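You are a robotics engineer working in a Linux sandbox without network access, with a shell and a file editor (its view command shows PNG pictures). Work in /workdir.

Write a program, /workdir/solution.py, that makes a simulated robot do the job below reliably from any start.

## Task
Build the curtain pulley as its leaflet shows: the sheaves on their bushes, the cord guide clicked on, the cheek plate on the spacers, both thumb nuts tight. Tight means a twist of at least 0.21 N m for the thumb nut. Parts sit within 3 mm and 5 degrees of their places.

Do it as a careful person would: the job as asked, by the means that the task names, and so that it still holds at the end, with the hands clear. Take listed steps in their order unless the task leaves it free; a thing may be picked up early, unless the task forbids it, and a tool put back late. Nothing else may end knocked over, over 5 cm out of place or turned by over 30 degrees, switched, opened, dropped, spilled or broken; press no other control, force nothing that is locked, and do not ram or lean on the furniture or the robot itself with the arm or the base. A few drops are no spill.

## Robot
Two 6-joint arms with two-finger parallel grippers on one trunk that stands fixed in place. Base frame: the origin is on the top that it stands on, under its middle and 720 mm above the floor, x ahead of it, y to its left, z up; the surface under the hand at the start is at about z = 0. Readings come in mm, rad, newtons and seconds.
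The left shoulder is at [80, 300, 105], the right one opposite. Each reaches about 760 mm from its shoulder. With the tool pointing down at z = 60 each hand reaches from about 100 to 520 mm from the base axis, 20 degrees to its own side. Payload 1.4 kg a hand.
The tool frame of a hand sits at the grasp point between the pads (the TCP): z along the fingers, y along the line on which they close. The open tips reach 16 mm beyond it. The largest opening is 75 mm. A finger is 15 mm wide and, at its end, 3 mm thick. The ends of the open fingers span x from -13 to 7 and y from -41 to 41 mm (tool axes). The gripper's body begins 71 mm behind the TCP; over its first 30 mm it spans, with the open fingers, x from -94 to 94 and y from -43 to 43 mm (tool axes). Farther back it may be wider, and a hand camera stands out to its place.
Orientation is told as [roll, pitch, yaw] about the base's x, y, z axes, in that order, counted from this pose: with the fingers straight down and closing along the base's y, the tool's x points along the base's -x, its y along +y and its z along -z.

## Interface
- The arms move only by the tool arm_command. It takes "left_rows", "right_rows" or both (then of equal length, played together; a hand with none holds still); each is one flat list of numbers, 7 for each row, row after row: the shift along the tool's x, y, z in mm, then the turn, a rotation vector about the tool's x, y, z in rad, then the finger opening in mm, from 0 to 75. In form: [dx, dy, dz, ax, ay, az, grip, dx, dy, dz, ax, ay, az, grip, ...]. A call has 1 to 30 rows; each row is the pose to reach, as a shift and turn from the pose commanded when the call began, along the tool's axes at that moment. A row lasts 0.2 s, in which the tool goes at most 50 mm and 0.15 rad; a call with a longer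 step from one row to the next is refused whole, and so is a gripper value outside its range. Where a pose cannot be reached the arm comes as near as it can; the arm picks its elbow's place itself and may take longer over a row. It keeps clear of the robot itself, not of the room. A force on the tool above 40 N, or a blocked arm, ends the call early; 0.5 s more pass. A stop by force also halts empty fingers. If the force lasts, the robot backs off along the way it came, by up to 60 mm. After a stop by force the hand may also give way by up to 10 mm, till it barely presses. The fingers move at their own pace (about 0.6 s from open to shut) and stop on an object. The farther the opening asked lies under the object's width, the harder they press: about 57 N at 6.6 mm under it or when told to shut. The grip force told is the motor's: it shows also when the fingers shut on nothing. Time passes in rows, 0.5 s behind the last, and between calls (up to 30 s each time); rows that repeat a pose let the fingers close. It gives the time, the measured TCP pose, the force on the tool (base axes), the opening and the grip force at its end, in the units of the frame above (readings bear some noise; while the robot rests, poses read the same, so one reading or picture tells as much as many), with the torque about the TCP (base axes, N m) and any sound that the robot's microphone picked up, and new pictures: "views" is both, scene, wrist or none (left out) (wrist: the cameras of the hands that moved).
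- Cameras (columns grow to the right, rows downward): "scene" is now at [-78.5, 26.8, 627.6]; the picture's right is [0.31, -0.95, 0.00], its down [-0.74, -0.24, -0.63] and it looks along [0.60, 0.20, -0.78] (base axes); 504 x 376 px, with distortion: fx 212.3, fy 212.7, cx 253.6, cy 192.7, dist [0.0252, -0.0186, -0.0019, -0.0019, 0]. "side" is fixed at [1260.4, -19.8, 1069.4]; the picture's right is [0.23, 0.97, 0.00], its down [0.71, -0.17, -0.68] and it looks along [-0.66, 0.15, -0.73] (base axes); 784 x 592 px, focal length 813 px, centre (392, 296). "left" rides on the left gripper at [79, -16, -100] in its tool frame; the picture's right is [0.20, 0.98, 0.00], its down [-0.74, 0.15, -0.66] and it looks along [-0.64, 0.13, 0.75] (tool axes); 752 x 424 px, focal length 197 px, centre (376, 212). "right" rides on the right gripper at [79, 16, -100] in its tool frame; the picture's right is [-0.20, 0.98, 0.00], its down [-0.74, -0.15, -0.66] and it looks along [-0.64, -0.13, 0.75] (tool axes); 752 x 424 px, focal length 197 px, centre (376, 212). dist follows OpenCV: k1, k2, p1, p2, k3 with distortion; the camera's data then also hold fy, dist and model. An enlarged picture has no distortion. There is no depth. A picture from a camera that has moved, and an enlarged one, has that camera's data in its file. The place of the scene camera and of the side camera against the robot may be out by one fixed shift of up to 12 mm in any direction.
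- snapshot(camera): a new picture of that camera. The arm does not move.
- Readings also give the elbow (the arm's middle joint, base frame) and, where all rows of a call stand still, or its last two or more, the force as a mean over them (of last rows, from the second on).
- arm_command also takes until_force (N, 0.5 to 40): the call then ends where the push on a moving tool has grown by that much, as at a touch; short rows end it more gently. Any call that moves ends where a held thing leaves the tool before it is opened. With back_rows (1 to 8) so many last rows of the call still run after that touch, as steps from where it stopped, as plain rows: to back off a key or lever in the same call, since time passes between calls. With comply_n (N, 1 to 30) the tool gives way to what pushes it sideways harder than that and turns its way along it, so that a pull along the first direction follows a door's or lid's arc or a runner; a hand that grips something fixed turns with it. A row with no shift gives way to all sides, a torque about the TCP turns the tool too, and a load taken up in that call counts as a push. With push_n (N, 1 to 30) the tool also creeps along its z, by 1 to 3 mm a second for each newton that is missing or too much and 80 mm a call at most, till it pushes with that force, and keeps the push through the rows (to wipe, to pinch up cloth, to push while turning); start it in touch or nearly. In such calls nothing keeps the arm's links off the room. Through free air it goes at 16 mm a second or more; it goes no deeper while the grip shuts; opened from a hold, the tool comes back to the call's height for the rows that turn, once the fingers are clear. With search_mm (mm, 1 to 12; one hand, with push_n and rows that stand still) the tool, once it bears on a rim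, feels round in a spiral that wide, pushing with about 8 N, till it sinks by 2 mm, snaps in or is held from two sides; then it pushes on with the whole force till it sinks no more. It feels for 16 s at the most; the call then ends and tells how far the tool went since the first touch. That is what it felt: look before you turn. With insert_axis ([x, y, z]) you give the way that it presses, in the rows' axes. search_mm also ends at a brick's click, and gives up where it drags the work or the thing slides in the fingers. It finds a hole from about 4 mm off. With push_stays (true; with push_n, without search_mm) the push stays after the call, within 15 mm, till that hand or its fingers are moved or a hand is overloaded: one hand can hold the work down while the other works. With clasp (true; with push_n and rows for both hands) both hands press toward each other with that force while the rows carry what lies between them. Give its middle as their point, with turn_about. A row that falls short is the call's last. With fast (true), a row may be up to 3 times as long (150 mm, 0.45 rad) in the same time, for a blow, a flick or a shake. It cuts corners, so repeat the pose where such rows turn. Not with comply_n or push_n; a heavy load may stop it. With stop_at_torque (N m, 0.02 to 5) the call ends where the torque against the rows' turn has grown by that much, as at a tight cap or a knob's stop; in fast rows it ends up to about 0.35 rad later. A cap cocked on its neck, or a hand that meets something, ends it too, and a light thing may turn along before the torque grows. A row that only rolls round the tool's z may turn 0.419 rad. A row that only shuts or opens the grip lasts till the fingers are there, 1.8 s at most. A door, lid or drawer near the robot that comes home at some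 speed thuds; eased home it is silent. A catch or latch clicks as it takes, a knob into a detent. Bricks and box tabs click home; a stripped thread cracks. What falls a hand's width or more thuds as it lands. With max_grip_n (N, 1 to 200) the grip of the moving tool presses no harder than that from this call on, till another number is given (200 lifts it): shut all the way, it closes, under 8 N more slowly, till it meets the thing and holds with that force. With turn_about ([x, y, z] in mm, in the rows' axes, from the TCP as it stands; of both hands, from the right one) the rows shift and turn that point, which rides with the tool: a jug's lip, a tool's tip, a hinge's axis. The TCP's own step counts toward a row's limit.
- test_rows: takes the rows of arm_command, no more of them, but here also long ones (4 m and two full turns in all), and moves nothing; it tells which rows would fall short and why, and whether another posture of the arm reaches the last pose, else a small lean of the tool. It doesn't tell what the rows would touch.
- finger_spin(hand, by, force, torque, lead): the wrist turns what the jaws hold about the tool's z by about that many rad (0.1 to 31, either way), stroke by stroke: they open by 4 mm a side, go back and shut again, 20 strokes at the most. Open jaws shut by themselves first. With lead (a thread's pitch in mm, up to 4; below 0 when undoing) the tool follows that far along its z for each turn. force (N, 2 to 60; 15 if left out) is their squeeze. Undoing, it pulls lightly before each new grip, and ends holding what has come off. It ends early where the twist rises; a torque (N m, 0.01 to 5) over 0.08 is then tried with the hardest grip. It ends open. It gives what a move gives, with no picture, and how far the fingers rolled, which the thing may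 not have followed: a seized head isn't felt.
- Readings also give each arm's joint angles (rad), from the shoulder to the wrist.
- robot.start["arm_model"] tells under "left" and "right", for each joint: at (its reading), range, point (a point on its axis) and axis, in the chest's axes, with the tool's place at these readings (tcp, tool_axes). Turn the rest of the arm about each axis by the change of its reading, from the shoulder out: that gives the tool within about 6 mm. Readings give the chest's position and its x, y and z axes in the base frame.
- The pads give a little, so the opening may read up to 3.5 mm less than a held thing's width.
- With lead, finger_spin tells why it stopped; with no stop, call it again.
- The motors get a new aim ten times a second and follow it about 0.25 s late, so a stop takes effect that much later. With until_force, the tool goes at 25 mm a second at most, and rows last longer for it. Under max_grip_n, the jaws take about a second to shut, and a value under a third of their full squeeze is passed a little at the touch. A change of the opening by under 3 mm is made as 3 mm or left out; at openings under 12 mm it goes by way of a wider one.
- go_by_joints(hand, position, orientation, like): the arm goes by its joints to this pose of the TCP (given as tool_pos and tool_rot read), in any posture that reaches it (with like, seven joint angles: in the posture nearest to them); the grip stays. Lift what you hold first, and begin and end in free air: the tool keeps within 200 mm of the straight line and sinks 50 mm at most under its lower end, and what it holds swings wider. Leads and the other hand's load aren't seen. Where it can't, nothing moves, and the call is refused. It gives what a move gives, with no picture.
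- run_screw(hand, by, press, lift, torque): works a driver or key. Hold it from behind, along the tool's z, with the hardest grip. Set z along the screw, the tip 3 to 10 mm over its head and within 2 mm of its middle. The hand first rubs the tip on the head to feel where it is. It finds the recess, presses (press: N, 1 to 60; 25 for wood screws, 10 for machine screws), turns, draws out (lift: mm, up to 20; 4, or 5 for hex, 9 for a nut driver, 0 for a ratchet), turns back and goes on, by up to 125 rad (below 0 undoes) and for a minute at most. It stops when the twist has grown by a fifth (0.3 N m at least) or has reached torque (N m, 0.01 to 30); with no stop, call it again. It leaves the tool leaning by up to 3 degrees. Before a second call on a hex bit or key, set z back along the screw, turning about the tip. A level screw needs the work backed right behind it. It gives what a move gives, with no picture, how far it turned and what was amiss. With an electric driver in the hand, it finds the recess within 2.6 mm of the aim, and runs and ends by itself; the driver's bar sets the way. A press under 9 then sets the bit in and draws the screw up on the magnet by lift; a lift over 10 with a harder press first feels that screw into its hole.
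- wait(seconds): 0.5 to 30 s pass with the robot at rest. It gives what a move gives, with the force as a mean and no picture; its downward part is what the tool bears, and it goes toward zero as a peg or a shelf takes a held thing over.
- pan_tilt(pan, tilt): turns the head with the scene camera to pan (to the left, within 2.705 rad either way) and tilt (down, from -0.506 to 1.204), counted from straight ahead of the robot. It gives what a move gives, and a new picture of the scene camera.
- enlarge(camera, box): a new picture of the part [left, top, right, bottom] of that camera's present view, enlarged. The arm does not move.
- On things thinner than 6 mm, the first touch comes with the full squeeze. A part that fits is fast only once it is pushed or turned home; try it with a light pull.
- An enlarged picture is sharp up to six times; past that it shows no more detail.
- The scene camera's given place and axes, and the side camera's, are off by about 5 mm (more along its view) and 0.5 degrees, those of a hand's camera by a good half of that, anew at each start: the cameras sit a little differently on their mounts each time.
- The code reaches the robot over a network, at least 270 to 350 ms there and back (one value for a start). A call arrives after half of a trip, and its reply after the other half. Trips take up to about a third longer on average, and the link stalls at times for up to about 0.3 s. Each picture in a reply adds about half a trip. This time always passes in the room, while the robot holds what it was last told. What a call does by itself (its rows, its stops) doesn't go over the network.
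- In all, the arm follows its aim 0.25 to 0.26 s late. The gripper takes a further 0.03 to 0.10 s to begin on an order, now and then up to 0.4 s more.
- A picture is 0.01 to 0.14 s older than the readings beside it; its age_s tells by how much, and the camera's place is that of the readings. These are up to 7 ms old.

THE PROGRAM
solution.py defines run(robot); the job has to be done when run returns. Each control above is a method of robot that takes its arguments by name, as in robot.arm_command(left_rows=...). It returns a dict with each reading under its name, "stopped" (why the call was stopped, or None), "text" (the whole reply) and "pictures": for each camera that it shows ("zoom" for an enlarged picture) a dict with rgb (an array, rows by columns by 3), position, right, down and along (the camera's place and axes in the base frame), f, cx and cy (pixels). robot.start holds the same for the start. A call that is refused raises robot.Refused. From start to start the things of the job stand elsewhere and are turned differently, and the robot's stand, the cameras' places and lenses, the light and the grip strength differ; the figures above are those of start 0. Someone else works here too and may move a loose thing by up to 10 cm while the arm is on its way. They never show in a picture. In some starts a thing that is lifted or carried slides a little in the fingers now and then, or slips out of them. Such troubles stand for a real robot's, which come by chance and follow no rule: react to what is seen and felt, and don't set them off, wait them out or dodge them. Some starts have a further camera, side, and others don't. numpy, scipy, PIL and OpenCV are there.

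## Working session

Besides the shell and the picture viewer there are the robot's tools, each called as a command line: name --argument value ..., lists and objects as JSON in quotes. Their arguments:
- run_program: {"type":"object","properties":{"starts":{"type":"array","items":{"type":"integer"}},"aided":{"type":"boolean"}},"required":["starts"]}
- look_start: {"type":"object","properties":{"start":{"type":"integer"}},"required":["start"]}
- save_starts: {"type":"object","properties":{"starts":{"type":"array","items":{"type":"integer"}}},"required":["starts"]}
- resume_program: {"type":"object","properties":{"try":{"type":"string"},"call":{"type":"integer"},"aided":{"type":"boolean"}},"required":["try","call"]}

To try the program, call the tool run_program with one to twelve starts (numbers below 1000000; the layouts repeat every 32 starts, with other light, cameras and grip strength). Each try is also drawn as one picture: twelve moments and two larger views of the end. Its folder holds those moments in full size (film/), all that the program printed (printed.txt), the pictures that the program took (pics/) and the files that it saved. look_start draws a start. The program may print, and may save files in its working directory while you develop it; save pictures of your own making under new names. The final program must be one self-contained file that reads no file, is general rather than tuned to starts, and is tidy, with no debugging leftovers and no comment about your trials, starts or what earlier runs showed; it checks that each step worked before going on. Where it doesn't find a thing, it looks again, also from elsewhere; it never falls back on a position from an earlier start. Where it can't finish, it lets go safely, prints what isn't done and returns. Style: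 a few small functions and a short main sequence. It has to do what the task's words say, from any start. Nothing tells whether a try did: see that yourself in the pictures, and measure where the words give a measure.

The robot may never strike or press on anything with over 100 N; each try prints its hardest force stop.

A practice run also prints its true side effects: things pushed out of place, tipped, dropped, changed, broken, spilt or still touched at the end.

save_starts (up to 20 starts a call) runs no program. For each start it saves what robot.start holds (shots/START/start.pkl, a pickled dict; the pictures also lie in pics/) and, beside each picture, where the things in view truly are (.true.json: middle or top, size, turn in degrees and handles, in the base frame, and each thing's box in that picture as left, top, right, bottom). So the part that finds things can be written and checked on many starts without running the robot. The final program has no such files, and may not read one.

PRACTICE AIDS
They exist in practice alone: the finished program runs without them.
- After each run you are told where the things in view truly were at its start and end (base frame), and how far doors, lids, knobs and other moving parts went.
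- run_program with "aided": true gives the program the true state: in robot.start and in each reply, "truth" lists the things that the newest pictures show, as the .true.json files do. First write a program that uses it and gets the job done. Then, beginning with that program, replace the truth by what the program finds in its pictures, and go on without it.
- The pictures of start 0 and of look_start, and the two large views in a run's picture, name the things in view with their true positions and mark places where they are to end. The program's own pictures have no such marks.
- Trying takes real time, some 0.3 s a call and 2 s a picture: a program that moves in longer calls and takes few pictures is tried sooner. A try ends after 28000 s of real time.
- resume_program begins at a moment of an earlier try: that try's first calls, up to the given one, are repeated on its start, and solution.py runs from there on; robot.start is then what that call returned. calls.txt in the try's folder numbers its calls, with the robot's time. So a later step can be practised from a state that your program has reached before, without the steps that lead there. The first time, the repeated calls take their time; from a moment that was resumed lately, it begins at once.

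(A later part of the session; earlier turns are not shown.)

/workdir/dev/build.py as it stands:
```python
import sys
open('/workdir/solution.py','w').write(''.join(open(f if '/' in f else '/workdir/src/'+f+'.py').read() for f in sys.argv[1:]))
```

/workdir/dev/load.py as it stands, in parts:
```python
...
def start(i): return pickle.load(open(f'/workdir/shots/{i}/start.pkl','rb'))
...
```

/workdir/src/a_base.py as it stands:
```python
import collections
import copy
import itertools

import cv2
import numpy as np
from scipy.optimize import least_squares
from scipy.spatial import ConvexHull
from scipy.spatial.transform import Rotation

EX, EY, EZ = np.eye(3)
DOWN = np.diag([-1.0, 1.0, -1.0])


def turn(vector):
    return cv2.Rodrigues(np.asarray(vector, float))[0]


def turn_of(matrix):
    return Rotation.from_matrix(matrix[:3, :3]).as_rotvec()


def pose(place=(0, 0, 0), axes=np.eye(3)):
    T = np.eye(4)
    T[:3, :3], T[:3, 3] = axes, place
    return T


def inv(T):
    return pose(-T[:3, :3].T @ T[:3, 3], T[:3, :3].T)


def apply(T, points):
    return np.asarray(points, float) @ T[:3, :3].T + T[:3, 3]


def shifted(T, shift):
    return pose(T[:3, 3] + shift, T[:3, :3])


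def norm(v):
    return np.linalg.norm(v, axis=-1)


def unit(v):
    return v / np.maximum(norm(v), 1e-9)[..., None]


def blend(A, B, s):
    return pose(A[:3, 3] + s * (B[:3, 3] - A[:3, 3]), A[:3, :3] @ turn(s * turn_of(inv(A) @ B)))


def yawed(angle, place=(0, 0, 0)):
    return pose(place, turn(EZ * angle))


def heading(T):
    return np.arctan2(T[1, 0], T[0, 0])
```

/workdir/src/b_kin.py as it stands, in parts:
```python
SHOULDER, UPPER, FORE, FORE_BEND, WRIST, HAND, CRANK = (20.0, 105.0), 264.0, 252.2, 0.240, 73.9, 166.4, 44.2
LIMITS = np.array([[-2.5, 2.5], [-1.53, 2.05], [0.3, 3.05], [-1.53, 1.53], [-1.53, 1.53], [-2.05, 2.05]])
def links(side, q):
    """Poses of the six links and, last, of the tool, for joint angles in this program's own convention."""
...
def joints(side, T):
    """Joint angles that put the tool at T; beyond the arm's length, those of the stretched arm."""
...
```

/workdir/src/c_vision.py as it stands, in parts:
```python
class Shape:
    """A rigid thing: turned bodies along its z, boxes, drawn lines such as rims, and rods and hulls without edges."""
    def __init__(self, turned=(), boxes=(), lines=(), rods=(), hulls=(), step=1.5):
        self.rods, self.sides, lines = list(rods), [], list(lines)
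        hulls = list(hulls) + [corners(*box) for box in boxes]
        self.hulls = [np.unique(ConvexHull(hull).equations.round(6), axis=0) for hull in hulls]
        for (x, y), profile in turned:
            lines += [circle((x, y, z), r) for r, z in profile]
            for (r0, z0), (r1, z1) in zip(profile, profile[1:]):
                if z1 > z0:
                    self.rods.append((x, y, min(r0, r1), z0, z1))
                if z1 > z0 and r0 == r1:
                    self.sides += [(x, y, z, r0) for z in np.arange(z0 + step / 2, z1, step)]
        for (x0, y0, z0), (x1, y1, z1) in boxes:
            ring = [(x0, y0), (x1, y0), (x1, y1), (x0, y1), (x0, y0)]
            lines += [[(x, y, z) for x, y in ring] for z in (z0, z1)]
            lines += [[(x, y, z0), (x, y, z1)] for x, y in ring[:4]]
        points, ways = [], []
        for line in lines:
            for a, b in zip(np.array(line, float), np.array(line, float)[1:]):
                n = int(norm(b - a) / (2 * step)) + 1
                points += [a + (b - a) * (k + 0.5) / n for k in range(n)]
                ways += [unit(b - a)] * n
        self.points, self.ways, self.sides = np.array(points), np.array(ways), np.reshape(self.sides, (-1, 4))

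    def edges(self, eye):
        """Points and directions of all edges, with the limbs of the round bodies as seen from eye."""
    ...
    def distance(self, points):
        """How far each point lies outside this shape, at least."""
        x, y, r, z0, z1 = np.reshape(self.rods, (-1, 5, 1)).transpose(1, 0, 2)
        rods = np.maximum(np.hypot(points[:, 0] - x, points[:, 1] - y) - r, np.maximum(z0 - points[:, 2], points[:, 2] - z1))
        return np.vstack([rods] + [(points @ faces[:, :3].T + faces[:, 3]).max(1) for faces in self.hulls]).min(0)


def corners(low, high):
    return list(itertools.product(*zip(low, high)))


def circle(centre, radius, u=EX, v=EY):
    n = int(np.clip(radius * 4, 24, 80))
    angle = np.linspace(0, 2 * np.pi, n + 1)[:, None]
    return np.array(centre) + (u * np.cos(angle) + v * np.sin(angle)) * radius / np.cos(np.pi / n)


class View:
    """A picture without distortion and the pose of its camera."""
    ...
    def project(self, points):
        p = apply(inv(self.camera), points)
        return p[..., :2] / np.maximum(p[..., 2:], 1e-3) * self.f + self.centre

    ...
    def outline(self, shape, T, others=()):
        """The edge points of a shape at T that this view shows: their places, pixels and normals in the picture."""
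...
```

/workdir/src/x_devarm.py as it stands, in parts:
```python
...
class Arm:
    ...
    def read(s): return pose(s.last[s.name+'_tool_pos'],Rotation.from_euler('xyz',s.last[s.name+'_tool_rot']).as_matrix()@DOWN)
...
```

```bash
cd /workdir && cat > src/d_things.py <<'EOF'


def star(z):
    angle = np.linspace(0, 2 * np.pi, 73)
    radius = 13.87 + 1.71 * np.cos(6 * angle)
    return np.c_[radius * np.cos(angle), radius * np.sin(angle), np.full(73, z)]


def resting(height, *tilts, about=EY):
    """Poses in which a part rests on the top, each given by its tilt in degrees and the height of its middle."""
    return [pose((0, 0, z), turn(about * np.radians(tilt))) @ pose((0, 0, -height / 2)) for tilt, z in tilts]


STUDS, AXLES, PEGS, DECK = 92.0, 41.0, (42.0, -53.0), 8.0
FRAME = Shape(
    [((s * x, y), [(r, DECK), (r, top - bevel), (r - 1, top)]) for s in (-1, 1)
     for x, y, r, top, bevel in ((STUDS, 0, 4, 58, 2), (AXLES, 0, 5, 40, 1), (*PEGS, 3, 22, 1))],
    [((-109.7, -67.8, 2), (109.7, 66, 7.8)), ((-109.7, 60.1, 7.8), (109.7, 66, 41.6))])
LEAN = pose(axes=turn(EX * np.radians(62)))
LEAFLET = Shape(
    lines=[apply(LEAN, [(u, v, 0) for u, v in outline + outline[:1]]) for outline in (
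        [(-210, 3), (210, 3), (210, 300), (-210, 300)], [(45, 13), (157, 13), (157, 83), (45, 83)],
        [(-124, 91), (-44, 66), (-44, 50), (-68, 14), (-159, 43), (-130, 70)])],
    hulls=[[(x, y, z) for x in (-210, 210) for y, z in ((0, 0), (141, 265), (146, 265), (5, 0))],
           [(x, y, z) for x in (-140, 140) for y, z in ((5, 0), (112, 200), (193, 0))],
           corners((-210, 5, 0), (210, 193, 3))], step=3)
REST = Shape(hulls=[corners((s * 60, -27.5, 0), (s * 77.5, 27.5, 16)) for s in (-1, 1)])
MAST = Shape(rods=[(0, 0, 45, 0, 110), (0, 0, 22, 110, 700)])
SHEAVE = Shape([((0, 0), [(28.5, 0.6), (28.5, 1.6)]), ((0, 0), [(28.5, 16.4), (28.5, 17.4)])],
               lines=[circle((0, 0, z), 9.5) for z in (0.8, 17.2)], rods=[(0, 0, 22, 0.8, 17.2)], step=0.8)

# period: the turn about its z after which a part looks the same, 0 if round; tips: how far over its underside the
# fingertips hold it; rests: the ways in which it may lie, the one in which it is laid out first.
Kind = collections.namedtuple("Kind", "name shape colour size period tips rests")
BUSH = Kind("bush", Shape([((0, 0), [(13, 0.5), (13, 2.6)]), ((0, 0), [(9, 3), (9, 23.4)])],
                          lines=[circle((0, 0, z), 5.5) for z in (0.5, 23.4)], step=0.6),
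            "bronze", (26, 18, 24), 0, 8, resting(24, (0, 12), (79, 11), (180, 12)))
RED = Kind("red sheave", SHEAVE, "red", (57, 57, 18), 0, 2, resting(18, (0, 9)))
WHITE = RED._replace(name="white sheave", colour="pale")
SPACER = Kind("spacer", Shape([((0, 0), [(8.45, 0), (9, 0.6), (9, 23.4), (8.45, 24)])],
                              lines=[circle((0, 0, z), 5.05) for z in (0, 24)], step=0.6),
              "pale", (18, 18, 24), 0, 7, resting(24, (0, 12), (90, 9)))
GUIDE = Kind("cord guide", Shape(
    boxes=[((-52, -8.9, 0.1), (52, 8.9, 21.9))],
    lines=[circle((x, y, 11), 4.1, EX, EZ) for x in (-13, 13) for y in (-8.9, 8.9)]
    + [circle((x, 0, z), 3.6) for x in (-PEGS[0], PEGS[0]) for z in (0.1, 21.9)], step=0.8),
    "blue", (104, 18, 22), np.pi, 6, resting(22, (90, 9), (0, 11), about=EX))
PLATE = Kind("cheek plate", Shape(
    boxes=[((-110, -18.9, 0), (110, 18.9, 6))],
    lines=[circle((s * x, 0, z), r) for s in (-1, 1) for x, r in ((AXLES, 6), (STUDS, 4.95)) for z in (0, 6)]),
    "pale", (220, 38, 6), np.pi, -4, resting(6, (0, 19), (0, 3)))
NUT = Kind("thumb nut", Shape([((0, 0), [(8.5, 0.2), (8.5, 6)])], lines=[star(6.4), star(17.6)]
                              + [circle((0, 0, z), 4.7) for z in (0.2, 17.6)], rods=[(0, 0, 13.2, 6.4, 17.6)], step=0.6),
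           "yellow", (31, 28, 18), np.pi / 3, 4, resting(18, (0, 9), (180, 9), (90, 13.7)))

# place: where the part's underside ends up on the frame; entry: the height at which it meets its pins.
Seat = collections.namedtuple("Seat", "kind place entry")
STEPS = ([Seat(BUSH, (x, 0, DECK), 40) for x in (-AXLES, AXLES)]
         + [Seat(kind, (x, 0, 11), 32) for kind, x in ((RED, -AXLES), (WHITE, AXLES))]
         + [Seat(SPACER, (x, 0, DECK), 58) for x in (-STUDS, STUDS)]
         + [Seat(GUIDE, (0, PEGS[1], DECK), 22), Seat(PLATE, (0, 0, 32), 58)]
         + [Seat(NUT, (x, 0, 38), 58) for x in (-STUDS, STUDS)])
EOF
cat > src/f_arm.py <<'EOF'


OPEN = 75.0
FINGER = np.array([(-62, -61, 28), (-12.9, -26.5, 7.8), (15.2, -7.7, 3.1)])  # z, back edge's x and thickness
ARM_BALLS = ([(1, 0, 0, z, 48) for z in np.linspace(40, UPPER, 6)]
             + [(2, -58 * s, 0, FORE - 238 * s, 46) for s in np.linspace(0, 1, 7)]
             + [(3, 0, 0, 70, 40), (3, -45, 0, 70, 40), (5, 0, 0, 35, 37), (5, 0, 0, 62, 37)]
             + [(6, x, y, -84, 20) for x in (-78, -55, -32, -10) for y in (-28, 0, 28)])


@functools.lru_cache(None)
def hand_shape(gap):
    """The gripper at an opening, in the tool's frame."""
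    lines, hulls = [], [corners((-94, -45, -130), (6, 45, -62))]
    for flip in ((1, 1, 1), (1, -1, 1)):
        slices = [corners((back, 0, z), (5.6, thickness, z)) for z, back, thickness in FINGER]
        edges = [(5.2, 3.2, 14.4), (5.7, 7.75, -12.9), (5.9, 22.9, -49)], [(5.2, 0.2, 15.3), (-7.7, 0, 14), (-46, 0, -41)]
        lines += [(edge + EY * gap / 2) * flip for edge in edges]
        hulls += [(a + b + EY * gap / 2) * flip for a, b in zip(slices, slices[1:])]
    return Shape(lines=lines, hulls=hulls, step=0.5)


@functools.lru_cache(None)
def body_balls(side, gap):
    """Balls that fill an arm, each as its link, its place on that link and its radius."""
    balls = ARM_BALLS + [(6, 79 - 16 * k, (3 * k - 16) * side, -100 - 5 * k, 10 if k else 19) for k in range(5)]
    for z in (13.7, 10, 5, -1, -8, -16, -26, -38, -52):
        back, r = np.interp(z, FINGER[:, 0], FINGER[:, 1]), np.interp(z, FINGER[:, 0], FINGER[:, 2]) / 2
        balls += [(6, x, s * (gap / 2 + r), z, r) for s in (-1, 1) for x in np.linspace(back + r, 5.6 - r, 4)]
    return np.array(balls)


class Arm:
    """An arm with its hand camera. Poses are true ones: errors holds how they differ from the readings."""

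    def __init__(self, robot, name):
        self.robot, self.name, self.side = robot, name, 1 if name == "left" else -1
        self.reply, self.lens = robot.start, View(robot.start["pictures"][name])
        self.told_mount = self.mount = inv(self.reading()) @ self.lens.told
        self.errors, self.gap, self.load, self.tuned = np.zeros(18), OPEN, None, False

    def value(self, name):
        return np.array(self.reply[f"{self.name}_{name}"])

    def reading(self):
        return pose(self.value("tool_pos"), Rotation.from_euler("xyz", self.value("tool_rot")).as_matrix() @ DOWN)

    def angles(self):
        return joints(self.side, self.reading())

    def offsets(self, errors):
        """The errors as joint offsets, a move of the arm's foot and a move of the tool."""
        foot = pose((60, 300 * self.side, 0))
        return (errors[:6], foot @ pose(errors[6:9], turn(errors[9:12])) @ inv(foot),
                pose(errors[12:15], turn(errors[15:])))

    def chain(self, q, errors=None):
        bias, foot, tip = self.offsets(self.errors if errors is None else errors)
        chain = foot @ np.array(links(self.side, q + bias))
        chain[-1] = chain[-1] @ tip
        return chain

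    def tool(self):
        return self.chain(self.angles())[-1]

    def solve(self, T):
        bias, foot, tip = self.offsets(self.errors)
        return joints(self.side, inv(foot) @ T @ inv(tip)) - bias

    def follow(self, path, pace=1.0, **options):
        """Go through a list of joint angles, by straight lines of the tool. Returns why the arm stopped, if it did."""
        poses = [self.reading()]
        for q in path:
            A, B = poses[-1], links(self.side, q)[-1]
            count = int(max(norm(B[:3, 3] - A[:3, 3]) / 45, norm(turn_of(inv(A) @ B)) / 0.135) / pace) + 1
            poses += [blend(A, B, (k + 1) / count) for k in range(count)]
        for first in range(1, len(poses), 30):
            steps = [inv(poses[first - 1]) @ T for T in poses[first:first + 30]]
            rows = [float(x) for D in steps for x in (*D[:3, 3], *turn_of(D), self.gap)]
            self.reply = self.robot.arm_command(**{f"{self.name}_rows": rows}, **options)
            if self.reply["stopped"]:
                return self.reply["stopped"]
        return None

    def move(self, T, within=None, **options):
        """Move straight to a pose; with within, go on correcting until the tool is that near."""
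        for _ in range(4):
            stopped = self.follow([self.solve(T)], **options)
            if stopped or within is None or norm(self.tool()[:3, 3] - T[:3, 3]) < within:
                break
        return stopped

    def grip(self, gap):
        self.gap = float(min(gap, OPEN))
        self.follow([self.angles()] * 2)
        return self.value("finger_gap")

    def hand(self):
        """The gripper's shape and pose as it hides things."""
        return hand_shape(round(float(self.value("finger_gap")), 1)), self.tool()

    def look(self, place, radius):
        """An enlarged view from the hand's camera of a ball around a place."""
        self.lens.camera = self.tool() @ self.mount
        reach = radius * self.lens.f / norm(place - self.lens.camera[:3, 3])
        half = self.lens.size / 2 * np.clip(reach * 2 / self.lens.size[1], 1 / 6, 1)
        middle = np.clip(self.lens.project(place), half, self.lens.size - half)
        box = [int(a) for a in (*(middle - half), *(middle + half))]
        view = View(self.robot.enlarge(camera=self.name, box=box)["pictures"]["zoom"])
        view.camera = self.lens.camera @ inv(self.reading() @ self.told_mount) @ view.told
        return view
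EOF
sed -i 's/^import itertools/import functools\nimport itertools/' src/a_base.py
python3 - <<'EOF'
import pickle,numpy as np
L=pickle.load(open('/workdir/runs/009_start1/log.pkl','rb'))
for e in L[:4]:
    p=e['pic']; print({k:(v if k!='rgb' else v.shape) for k,v in p.items()})
EOF
```

```text
{'position': array([220. , 234.6, 231.9]), 'right': array([0.0877, 0.9961, 0.0031]), 'down': array([ 0.7573, -0.0687,  0.6494]), 'along': array([ 0.6471, -0.0546, -0.7604]), 'f': 394.3, 'cx': 380.0, 'cy': 202.0, 'age_s': 0.027, 'rgb': (424, 752, 3)}
{'position': array([220. , 234.6, 231.9]), 'right': array([0.0877, 0.9961, 0.0031]), 'down': array([ 0.7573, -0.0687,  0.6495]), 'along': array([ 0.6472, -0.0546, -0.7604]), 'f': 981.9, 'cx': 383.5, 'cy': 279.2, 'age_s': 0.048, 'rgb': (424, 752, 3)}
{'position': array([220.8, 234. , 231.2]), 'right': array([0.0872, 0.9962, 0.0025]), 'down': array([ 0.754 , -0.0676,  0.6534]), 'along': array([ 0.6511, -0.0551, -0.757 ]), 'f': 394.3, 'cx': 380.0, 'cy': 202.0, 'age_s': 0.018, 'rgb': (424, 752, 3)}
{'position': array([220.8, 234. , 231.2]), 'right': array([0.0872, 0.9962, 0.0025]), 'down': array([ 0.754 , -0.0676,  0.6534]), 'along': array([ 0.6511, -0.0551, -0.757 ]), 'f': 981.9, 'cx': 383.5, 'cy': 279.2, 'age_s': 0.026, 'rgb': (424, 752, 3)}
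```

```bash
cd /workdir && cat > src/g_plan.py <<'EOF'


class Failure(Exception):
    """A step did not work out."""


class Thing:
    """A part that stands at stance (a place on the top and a heading) in one of its rests, or sits in a seat."""

    def __init__(self, kind, stance, rest, seat=None):
        self.kind, self.stance, self.rest, self.seat = kind, stance, rest, seat

    @property
    def T(self):
        return self.stance @ self.rest


def levelled(T):
    return yawed(heading(T), T[:3, 3] * (1, 1, 0))


def alike(kind):
    """The turns about its z that leave a part looking the same."""
    return [yawed(a) for a in np.arange(0, 2 * np.pi - 0.01, kind.period or np.pi / 12)]


def in_range(q, margin=0.03):
    return np.all((q > LIMITS[:, 0] + margin) & (q < LIMITS[:, 1] - margin))


def clearance(arm, q, obstacles, gap, load=None):
    """How far the arm at q, and the load (a shape and its pose in the hand), stay from the top and the obstacles."""
    balls, chain = body_balls(arm.side, round(gap)), arm.chain(q)
    frames = chain[balls[:, 0].astype(int)]
    points, radii = np.einsum("nij,nj->ni", frames[:, :3, :3], balls[:, 1:4]) + frames[:, :3, 3], balls[:, 4]
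    tips, outer = (radii < 4), balls[:, 0] > 2
    room = min(40, (points[:, 2] - radii + 10 * tips).min(),
               (norm(points - apply(chain[0], (0, 0, 70))) - radii - 75)[outer].min())
    if load:
        carried = apply(chain[-1] @ load[1], load[0].points[::len(load[0].points) // 40])
        points, radii = np.vstack([points, carried]), np.r_[radii, np.zeros(len(carried))]
        room = min(room, carried[:, 2].min())
    for shape, T in obstacles:
        local = apply(inv(T), points)
        if (norm(local) - radii).min() < shape.radius + room:
            room = min(room, (shape.distance(local) - radii).min())
    return room


def route(arm, goal, obstacles):
    """Joint angles that lead round the obstacles to a goal, with more room the farther the hand is from both ends."""
    start, rng = arm.angles(), np.random.default_rng(0)
    ends = [(q, clearance(arm, q, obstacles, arm.gap, arm.load) - 1) for q in (start, goal)]

    def between(a, b, step):
        return np.linspace(a, b, int(np.abs(b - a).max() / step) + 2)[1:]

    def free(a, b):
        return all(in_range(q, -0.03) and clearance(arm, q, obstacles, arm.gap, arm.load)
                   >= min(25, *(room + 50 * np.abs(q - end).max() for end, room in ends))
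                   for q in rng.permutation(between(a, b, 0.035)))

    def raised(q, by):
        return q - np.array([0, 0.4, 0.7, -0.3, 0, 0]) * by

    trees = [[[q]] + [[q, raised(q, by)] for by in (0.15, 0.3, 0.6) if free(q, raised(q, by))] for q in (start, goal)]
    pairs = sorted(itertools.product(*trees), key=lambda pair: len(pair[0]) + len(pair[1]))
    for attempt in range(1500):
        for out, back in pairs:
            if free(out[-1], back[-1]):
                path = out + back[::-1]
                return [q for a, b in zip(path, path[1:]) for q in between(a, b, 0.09)]
        aim = np.clip(start + (goal - start) * rng.random() + rng.normal(0, 0.5, 6), *LIMITS.T)
        grown, other = trees[attempt % 2], trees[1 - attempt % 2]
        near = min(grown, key=lambda branch: norm(branch[-1] - aim))
        new, pairs = near + [near[-1] + (aim - near[-1]) * min(1, 0.6 / norm(aim - near[-1]))], []
        if free(near[-1], new[-1]):
            grown.append(new)
            pairs = [(new, min(other, key=lambda branch: norm(branch[-1] - new[-1])))[::-1 if attempt % 2 else 1]]
    raise Failure("no free way for the arm")
EOF
python3 - <<'EOF'
s=open('/workdir/src/c_vision.py').read()
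s=s.replace('''        self.points, self.ways, self.sides = np.array(points), np.array(ways), np.reshape(self.sides, (-1, 4))
''','''        self.points, self.ways, self.sides = np.array(points), np.array(ways), np.reshape(self.sides, (-1, 4))
        self.radius = max(norm(p) for p in itertools.chain(points, *hulls, [(x, y, z) for x, y, _, _, z in self.rods]))
''')
open('/workdir/src/c_vision.py','w').write(s)
s=open('/workdir/src/f_arm.py').read()
s=s[:s.index('        view = View(self.robot.enlarge')]+'''        self.reply = self.robot.enlarge(camera=self.name, box=box)
        return View(self.reply["pictures"]["zoom"], self.tool() @ self.mount)
'''
open('/workdir/src/f_arm.py','w').write(s)
EOF
cat > src/x_stiff.py <<'EOF'

def run(robot):
    np.set_printoptions(precision=2,suppress=True,linewidth=200)
    R=Arm(robot,'left')
    r=robot.enlarge(camera='left',box=[300,130,450,280]); print(list(r.keys()),r['pictures']['zoom']['rgb'].shape,r['pictures']['zoom']['f'])
    r=robot.enlarge(camera='left',box=[340,130,410,200]); print(r['pictures']['zoom']['rgb'].shape,r['pictures']['zoom']['f'])
    def st(tag): print(tag,R.reading()[:3,3],np.degrees(turn_of(R.reading()[:3,:3]@DOWN)),R.value('contact_force'),R.value('ft_torque'),R.reply['stopped'],R.reply['clock'])
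    def rel(d,**kw):
        d=R.reading()[:3,:3].T@np.array(d,float)
        R.reply=robot.arm_command(left_rows=[*map(float,d),0,0,0,0]*kw.pop('n',1),**kw)
    R.grip(0)
    for P in ((230,180,0),(400,380,0)):
        R.move(pose(np.array(P)+(0,0,80),DOWN)); st('above'); R.move(pose(np.array(P)+(0,0,35),DOWN),within=.5); st('near')
        for k in range(14): rel((0,0,-4)); st('down %d'%k)
        for k in range(6): rel((0,0,4)); st('up %d'%k)
        for k in range(4): rel((2,0,0)); st('x %d'%k)
        R.move(pose(np.array(P)+(0,0,35),DOWN),within=.5); st('near')
        R.move(pose(np.array(P)+(0,0,0),DOWN),until_force=6); st('until6'); print(R.reply['text'][:300])
        rel((0,0,0),push_n=25,n=20); st('push25'); print(R.reply['text'][:300])
        rel((0,0,0),n=3); st('after')
        R.move(pose(np.array(P)+(0,0,80),DOWN)); st('above')
EOF
python3 dev/build.py a_base b_kin c_vision d_things f_arm x_stiff
```

```text
(no output)
```

run_program --starts '[1]'

```text
start 1: the program ran to its end; ended at 94 s after 77 calls; force stops 0; side effects: none; picture: runs/010_start1/film.png
truly, at the start (base frame, mm): bronze bush middle [400.0, -181.0, 12.0], turned -150.0 degrees; red sheave wheel middle [491.0, -238.0, 9.0], turned -179.0 degrees; spacer sleeve middle [252.0, 368.0, 12.0], turned 77.0 degrees; bronze bush middle [208.0, -73.0, 12.0], turned -90.0 degrees; white sheave wheel middle [329.0, 215.0, 9.0], turned -19.0 degrees; spacer sleeve middle [256.0, 43.0, 12.0], turned 79.0 degrees; cheek plate middle [473.0, 244.0, 19.0], turned -71.0 degrees; thumb nut middle [311.0, 296.0, 9.0], turned 111.0 degrees; thumb nut middle [496.0, -115.0, 9.0], turned 20.0 degrees; cord guide middle [246.0, -288.0, 9.0], turned 141.0 degrees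; batten rest middle [473.0, 244.0, 8.0], turned -71.0 degrees; pulley frame middle [359.0, -30.0, 29.0], turned -90.0 degrees; curtain pulley leaflet middle [640.0, 9.0, 133.0], turned -90.0 degrees
truly, at the end (base frame, mm): bronze bush middle [400.0, -181.0, 12.0], turned -150.0 degrees; red sheave wheel middle [491.0, -238.0, 9.0], turned -179.0 degrees; spacer sleeve middle [252.0, 368.0, 12.0], turned 77.0 degrees; bronze bush middle [208.0, -73.0, 12.0], turned -90.0 degrees; white sheave wheel middle [329.0, 215.0, 9.0], turned -19.0 degrees; spacer sleeve middle [256.0, 43.0, 12.0], turned 79.0 degrees; cheek plate middle [473.0, 244.0, 19.0], turned -71.0 degrees; thumb nut middle [311.0, 296.0, 9.0], turned 111.0 degrees; thumb nut middle [496.0, -115.0, 9.0], turned 20.0 degrees; cord guide middle [246.0, -288.0, 9.0], turned 141.0 degrees; batten rest middle [473.0, 244.0, 8.0], turned -71.0 degrees; pulley frame middle [359.0, -30.0, 29.0], turned -90.0 degrees; curtain pulley leaflet middle [640.0, 9.0, 133.0], turned -90.0 degrees
10 [400.5 380.6  15.4] [-0.   -0.4  -0.11] [ 2.2  0.5 13.3] [-0.03  0.06 -0.02] None 66.1
down 11 [400.5 380.6  15.2] [-0.   -0.57 -0.11] [ 1.5  0.  17.1] [-0.01  0.12  0.  ] None 67.1
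down 12 [400.4 380.6  14.8] [ 0.   -0.57  0.  ] [ 1.1 -0.2 17.3] [0.   0.1  0.01] None 68.2
down 13 [400.4 380.4  14.7] [ 0.11 -0.92 -0.11] [ 1.2 -0.1 19.1] [-0.02  0.06  0.  ] None 69.2
up 0 [400.3 380.7  14.9] [ 0.11 -0.92  0.  ] [-0.1 -1.1 16.5] [-0.02  0.08  0.02] None 70.3
up 1 [400.4 380.4  15. ] [ 0.11 -0.92 -0.11] [-0.3 -0.3 15.1] [-0.01  0.1  -0.02] None 71.3
up 2 [400.4 380.2  15.1] [ 0.11 -0.92 -0.11] [-0.7 -0.8 11.6] [-0.01  0.08  0.  ] None 72.4
up 3 [400.4 380.3  15.3] [ 0.11 -0.92 -0.11] [-0.2 -0.5  9.3] [-0.01  0.03  0.02] None 73.4
up 4 [400.4 380.3  15.7] [ 0.11 -0.92 -0.11] [-1.4 -0.6  6.1] [0.02 0.02 0.01] None 74.5
up 5 [400.4 380.4  15.8] [ 0.11 -0.92  0.  ] [-3.  -0.6  5.1] [0.   0.04 0.  ] None 75.5
x 0 [400.7 380.3  15.8] [-0.11 -0.17 -0.11] [-1.2  0.4  6.9] [ 0.01 -0.01 -0.01] None 76.6
x 1 [400.9 380.3  15.8] [-0.11  0.23 -0.11] [-2.  -0.2  6.5] [-0.01 -0.03 -0.01] None 77.7
x 2 [401.  380.1  15.6] [-0.17  0.63 -0.11] [-2.2 -0.7  6.4] [-0.04  0.03  0.  ] None 78.7
x 3 [401.2 379.9  15.7] [-0.29  1.03 -0.11] [-1.7 -0.8  7.2] [ 0.   -0.03  0.  ] None 79.8
near [400.4 380.2  35.7] [ 0.11 -0.29  0.  ] [-0.4  0.9 -0.1] [ 0.   -0.02  0.  ] None 84.0
until6 [398.  380.2  16.9] [ 0.   -0.06  0.11] [-2.5 -0.6  0.1] [0.01 0.   0.03] stopped in row 1 (left hand): the force on the tool changed by as much as was asked; the commanded pose now lies on the row's line, as far along as the tool got 86.3
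clock: 86.3
left_tool_pos: [398.0, 380.2, 16.9]
left_tool_rot: [0.0, -0.001, 0.002]
left_contact_force: [-2.5, -0.6, 0.1]
left_ft_torque: [0.01, 0.0, 0.03]
left_finger_gap: 0.0
left_gripper_force: 40.8
left_joint angles: [-0.208, 0.515, 0.0, 1.609, 1.016, 1.571, -0.206]
left_elbow: [207.1, 331.0, 33
push25 [398.8 379.9  14.2] [ 0.29 -0.97  0.  ] [ 0.3  0.  24.2] [0.01 0.15 0.01] None 91.1
clock: 91.1
left_tool_pos: [398.8, 379.9, 14.2]
left_tool_rot: [0.005, -0.017, 0.0]
left_contact_force: [0.3, 0.0, 24.2]
left_mean force: [0.6, -0.39, 19.71]
left_ft_torque: [0.01, 0.15, 0.01]
left_finger_gap: 0.0
left_gripper_force: 40.8
left_joint angles: [-0.204, 0.506, 0.0, 1.632, 0.986, 1.573, 
after [398.8 379.9  14.2] [ 0.29 -0.97 -0.05] [-0.3 -0.5 24.3] [-0.01  0.16  0.02] None 92.6
above [401.2 380.7  37.5] [-0.11  0.63  0.  ] [-2.6  0.2  0. ] [ 0.01 -0.02  0.03] None 93.8
```

```bash
cd /workdir && cat $(ls -d runs/* | tail -1)/printed.txt
```

```text
['stopped', 'text', '2.83 times; it has an f, cx and cy of its own', 'pictures'] (424, 752, 3) 557.3
(424, 752, 3) 1194.2
above [230.7 179.2  79.9] [-0.29  0.52  0.12] [ 1.6 -0.4 -0.2] [-0.01 -0.03 -0.03] None 4.4
near [230.6 180.1  35.3] [-0.11 -0.23  0.17] [ 0.1 -1.1  0. ] [-0.03  0.    0.  ] None 8.7
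down 0 [231.3 179.5  32.7] [-0.29 -0.4   0.17] [-0.5 -0.9  0.5] [ 0.    0.01 -0.01] None 9.7
down 1 [230.8 179.9  28.1] [-0.29 -0.23  0.23] [ 0.4 -1.2  0.8] [0.02 0.03 0.02] None 10.8
down 2 [230.7 179.3  24.2] [-0.29 -0.23  0.11] [-0.3  0.   0.9] [0.   0.   0.01] None 11.9
down 3 [231.5 179.5  20.1] [-0.29 -0.23  0.23] [-1.3 -0.5 -0.6] [-0.01  0.01  0.03] None 12.9
down 4 [231.  179.6  16.6] [-0.23 -0.12  0.23] [ 0.2 -1.3  0.3] [0.03 0.02 0.02] None 14.0
down 5 [230.8 179.5  15.9] [-0.23 -0.23  0.23] [-1.   0.5  4. ] [0.   0.   0.01] None 15.1
down 6 [230.7 178.8  15.7] [-0.29 -0.11 -0.  ] [1.6 0.2 8.3] [ 0.01  0.07 -0.01] None 16.1
down 7 [231.  179.2  15.5] [-0.4  -0.11  0.11] [ 0.5  1.1 11.1] [0.01 0.02 0.02] None 17.2
down 8 [230.8 178.9  15.4] [-0.52 -0.11 -0.  ] [ 1.1  0.8 16.5] [ 0.05  0.07 -0.01] None 18.2
down 9 [230.7 178.7  15.3] [-0.63  0.    0.  ] [ 1.1  1.5 20. ] [ 0.03  0.06 -0.02] None 19.3
down 10 [230.5 178.7  15. ] [-0.69  0.11  0.  ] [ 1.2  1.2 24.4] [0.03 0.1  0.  ] None 20.3
down 11 [230.4 179.2  14.6] [-0.8   0.23  0.  ] [ 0.2  2.  27.5] [0.07 0.11 0.  ] None 21.4
down 12 [228.5 179.8  12.8] [-0.69  0.8   0.  ] [ 1.6  2.9 29.1] [ 0.05  0.13 -0.04] None 22.5
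down 13 [227.9 180.3  11.9] [-0.57  1.03  0.01] [ 0.6  3.9 33.2] [0.08 0.07 0.07] None 23.5
up 0 [228.6 179.8  12.6] [-0.69  0.92  0.01] [ 0.5  2.6 29. ] [ 0.06  0.1  -0.03] None 24.5
up 1 [230.2 178.9  14.7] [-1.03  0.29  0.  ] [ 1.7  1.9 27.8] [ 0.07  0.12 -0.02] None 25.6
up 2 [230.4 178.8  15.1] [-1.03  0.23  0.  ] [ 1.2  1.9 23.2] [0.07 0.14 0.  ] None 26.6
up 3 [230.5 178.9  15.2] [-1.03  0.23  0.  ] [ 1.4  1.8 18.6] [0.04 0.09 0.01] None 27.7
up 4 [230.7 179.1  15.6] [-1.03  0.23  0.  ] [ 0.9  1.8 16.2] [ 0.04  0.11 -0.01] None 28.8
up 5 [230.7 179.1  15.7] [-1.03  0.23  0.  ] [ 1.1  1.9 10.6] [ 0.02  0.06 -0.03] None 29.8
x 0 [230.8 179.   15.7] [-0.92  0.46  0.  ] [-0.5  1.7 11.1] [-0.02 -0.02 -0.01] None 30.9
x 1 [231.5 179.3  15.3] [-0.8   0.69  0.12] [-0.5  0.8 11.2] [0.02 0.02 0.  ] None 31.9
x 2 [231.6 179.3  15.3] [-0.69  0.92  0.12] [-1.8  1.4 10.9] [0.01 0.   0.05] None 33.0
x 3 [232.  179.6  15.3] [-0.52  1.2   0.18] [-1.5  0.9 11.5] [ 0.01 -0.11  0.04] None 34.0
near [230.2 180.2  35.4] [-0.    0.23  0.11] [ 0.3  0.7 -0.2] [ 0.01 -0.05 -0.02] None 38.3
until6 [228.9 180.2  16.3] [ 0.11  0.29 -0.11] [-0.2  0.7  1. ] [ 0.    0.02 -0.02] stopped in row 1 (left hand): the force on the tool changed by as much as was asked; the commanded pose now lies on the row's line, as far along as the tool got 40.4
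clock: 40.4
left_tool_pos: [228.9, 180.2, 16.3]
left_tool_rot: [0.002, 0.005, -0.002]
left_contact_force: [-0.2, 0.7, 1.0]
left_ft_torque: [0.0, 0.02, -0.02]
left_finger_gap: 0.0
left_gripper_force: 40.9
left_joint angles: [0.511, 0.0, 0.0, 2.274, 0.873, 1.571, 0.51]
left_elbow: [77.1, 289.9, 369.0]
push25 [229.1 179.6  15. ] [-0.4   0.29 -0.23] [ 1.   2.7 25.9] [ 0.09  0.13 -0.02] None 45.3
clock: 45.3
left_tool_pos: [229.1, 179.6, 15.0]
left_tool_rot: [-0.007, 0.005, -0.004]
left_contact_force: [1.0, 2.7, 25.9]
left_mean force: [1.31, 1.88, 22.39]
left_ft_torque: [0.09, 0.13, -0.02]
left_finger_gap: 0.0
left_gripper_force: 40.2
left_joint angles: [0.508, 0.002, 0.0, 2.279, 0.864, 1.56
after [229.1 179.6  15. ] [-0.4   0.29 -0.23] [ 1.7  2.1 25.6] [ 0.08  0.08 -0.02] None 46.7
above [229.5 180.4  53.2] [0.4  0.17 0.4 ] [ 0.   0.6 -1.7] [-0.03 -0.03  0.03] None 48.0
above [400.  379.4  82.8] [ 0.52 -0.4   0.  ] [-3.4 -0.9 -0.3] [ 0.06 -0.04 -0.02] None 50.0
near [399.6 380.   34.4] [-0.23  0.29  0.  ] [-0.6 -0.7 -0.4] [0.01 0.   0.02] None 54.4
down 0 [400.4 380.3  31.2] [-0.11 -0.11 -0.  ] [2.5 0.3 0.4] [-0.02  0.    0.01] None 55.5
down 1 [401.  380.4  28. ] [-0.11 -0.23 -0.  ] [ 0.1 -0.4  0.6] [0.01 0.02 0.04] None 56.5
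down 2 [401.  380.1  24.8] [-0.11 -0.34 -0.11] [0.5 0.4 0.4] [ 0.02  0.08 -0.03] None 57.6
down 3 [400.8 380.3  20.6] [-0.11 -0.23 -0.11] [ 0.  -0.1 -0.3] [-0.02  0.02  0.  ] None 58.6
down 4 [400.5 380.3  16.1] [-0.11 -0.23 -0.11] [-0.1  0.9  0. ] [ 0.   -0.02  0.  ] None 59.8
down 5 [400.6 380.3  15.9] [-0.11 -0.34 -0.11] [1.9 0.2 3.8] [-0.01  0.06  0.01] None 60.8
down 6 [400.6 380.3  15.7] [-0.11 -0.23 -0.11] [0.7 0.1 6.4] [-0.02 -0.03 -0.03] None 61.8
down 7 [400.7 379.8  15.6] [-0.11 -0.34 -0.11] [ 2.8 -1.1  7.9] [ 0.    0.02 -0.01] None 62.9
down 8 [400.6 380.8  15.7] [-0.11 -0.34 -0.  ] [ 1.5 -0.2 10.1] [-0.02  0.05  0.02] None 64.0
down 9 [400.6 380.6  15.6] [-0.11 -0.34 -0.11] [ 2.2 -0.4 12.9] [-0.06  0.07 -0.02] None 65.0
down 10 [400.5 380.6  15.4] [-0.   -0.4  -0.11] [ 2.2  0.5 13.3] [-0.03  0.06 -0.02] None 66.1
down 11 [400.5 380.6  15.2] [-0.   -0.57 -0.11] [ 1.5  0.  17.1] [-0.01  0.12  0.  ] None 67.1
down 12 [400.4 380.6  14.8] [ 0.   -0.57  0.  ] [ 1.1 -0.2 17.3] [0.   0.1  0.01] None 68.2
down 13 [400.4 380.4  14.7] [ 0.11 -0.92 -0.11] [ 1.2 -0.1 19.1] [-0.02  0.06  0.  ] None 69.2
up 0 [400.3 380.7  14.9] [ 0.11 -0.92  0.  ] [-0.1 -1.1 16.5] [-0.02  0.08  0.02] None 70.3
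up 1 [400.4 380.4  15. ] [ 0.11 -0.92 -0.11] [-0.3 -0.3 15.1] [-0.01  0.1  -0.02] None 71.3
up 2 [400.4 380.2  15.1] [ 0.11 -0.92 -0.11] [-0.7 -0.8 11.6] [-0.01  0.08  0.  ] None 72.4
up 3 [400.4 380.3  15.3] [ 0.11 -0.92 -0.11] [-0.2 -0.5  9.3] [-0.01  0.03  0.02] None 73.4
up 4 [400.4 380.3  15.7] [ 0.11 -0.92 -0.11] [-1.4 -0.6  6.1] [0.02 0.02 0.01] None 74.5
up 5 [400.4 380.4  15.8] [ 0.11 -0.92  0.  ] [-3.  -0.6  5.1] [0.   0.04 0.  ] None 75.5
x 0 [400.7 380.3  15.8] [-0.11 -0.17 -0.11] [-1.2  0.4  6.9] [ 0.01 -0.01 -0.01] None 76.6
x 1 [400.9 380.3  15.8] [-0.11  0.23 -0.11] [-2.  -0.2  6.5] [-0.01 -0.03 -0.01] None 77.7
x 2 [401.  380.1  15.6] [-0.17  0.63 -0.11] [-2.2 -0.7  6.4] [-0.04  0.03  0.  ] None 78.7
x 3 [401.2 379.9  15.7] [-0.29  1.03 -0.11] [-1.7 -0.8  7.2] [ 0.   -0.03  0.  ] None 79.8
near [400.4 380.2  35.7] [ 0.11 -0.29  0.  ] [-0.4  0.9 -0.1] [ 0.   -0.02  0.  ] None 84.0
until6 [398.  380.2  16.9] [ 0.   -0.06  0.11] [-2.5 -0.6  0.1] [0.01 0.   0.03] stopped in row 1 (left hand): the force on the tool changed by as much as was asked; the commanded pose now lies on the row's line, as far along as the tool got 86.3
clock: 86.3
left_tool_pos: [398.0, 380.2, 16.9]
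left_tool_rot: [0.0, -0.001, 0.002]
left_contact_force: [-2.5, -0.6, 0.1]
left_ft_torque: [0.01, 0.0, 0.03]
left_finger_gap: 0.0
left_gripper_force: 40.8
left_joint angles: [-0.208, 0.515, 0.0, 1.609, 1.016, 1.571, -0.206]
left_elbow: [207.1, 331.0, 33
push25 [398.8 379.9  14.2] [ 0.29 -0.97  0.  ] [ 0.3  0.  24.2] [0.01 0.15 0.01] None 91.1
clock: 91.1
left_tool_pos: [398.8, 379.9, 14.2]
left_tool_rot: [0.005, -0.017, 0.0]
left_contact_force: [0.3, 0.0, 24.2]
left_mean force: [0.6, -0.39, 19.71]
left_ft_torque: [0.01, 0.15, 0.01]
left_finger_gap: 0.0
left_gripper_force: 40.8
left_joint angles: [-0.204, 0.506, 0.0, 1.632, 0.986, 1.573, 
after [398.8 379.9  14.2] [ 0.29 -0.97 -0.05] [-0.3 -0.5 24.3] [-0.01  0.16  0.02] None 92.6
above [401.2 380.7  37.5] [-0.11  0.63  0.  ] [-2.6  0.2  0. ] [ 0.01 -0.02  0.03] None 93.8
```

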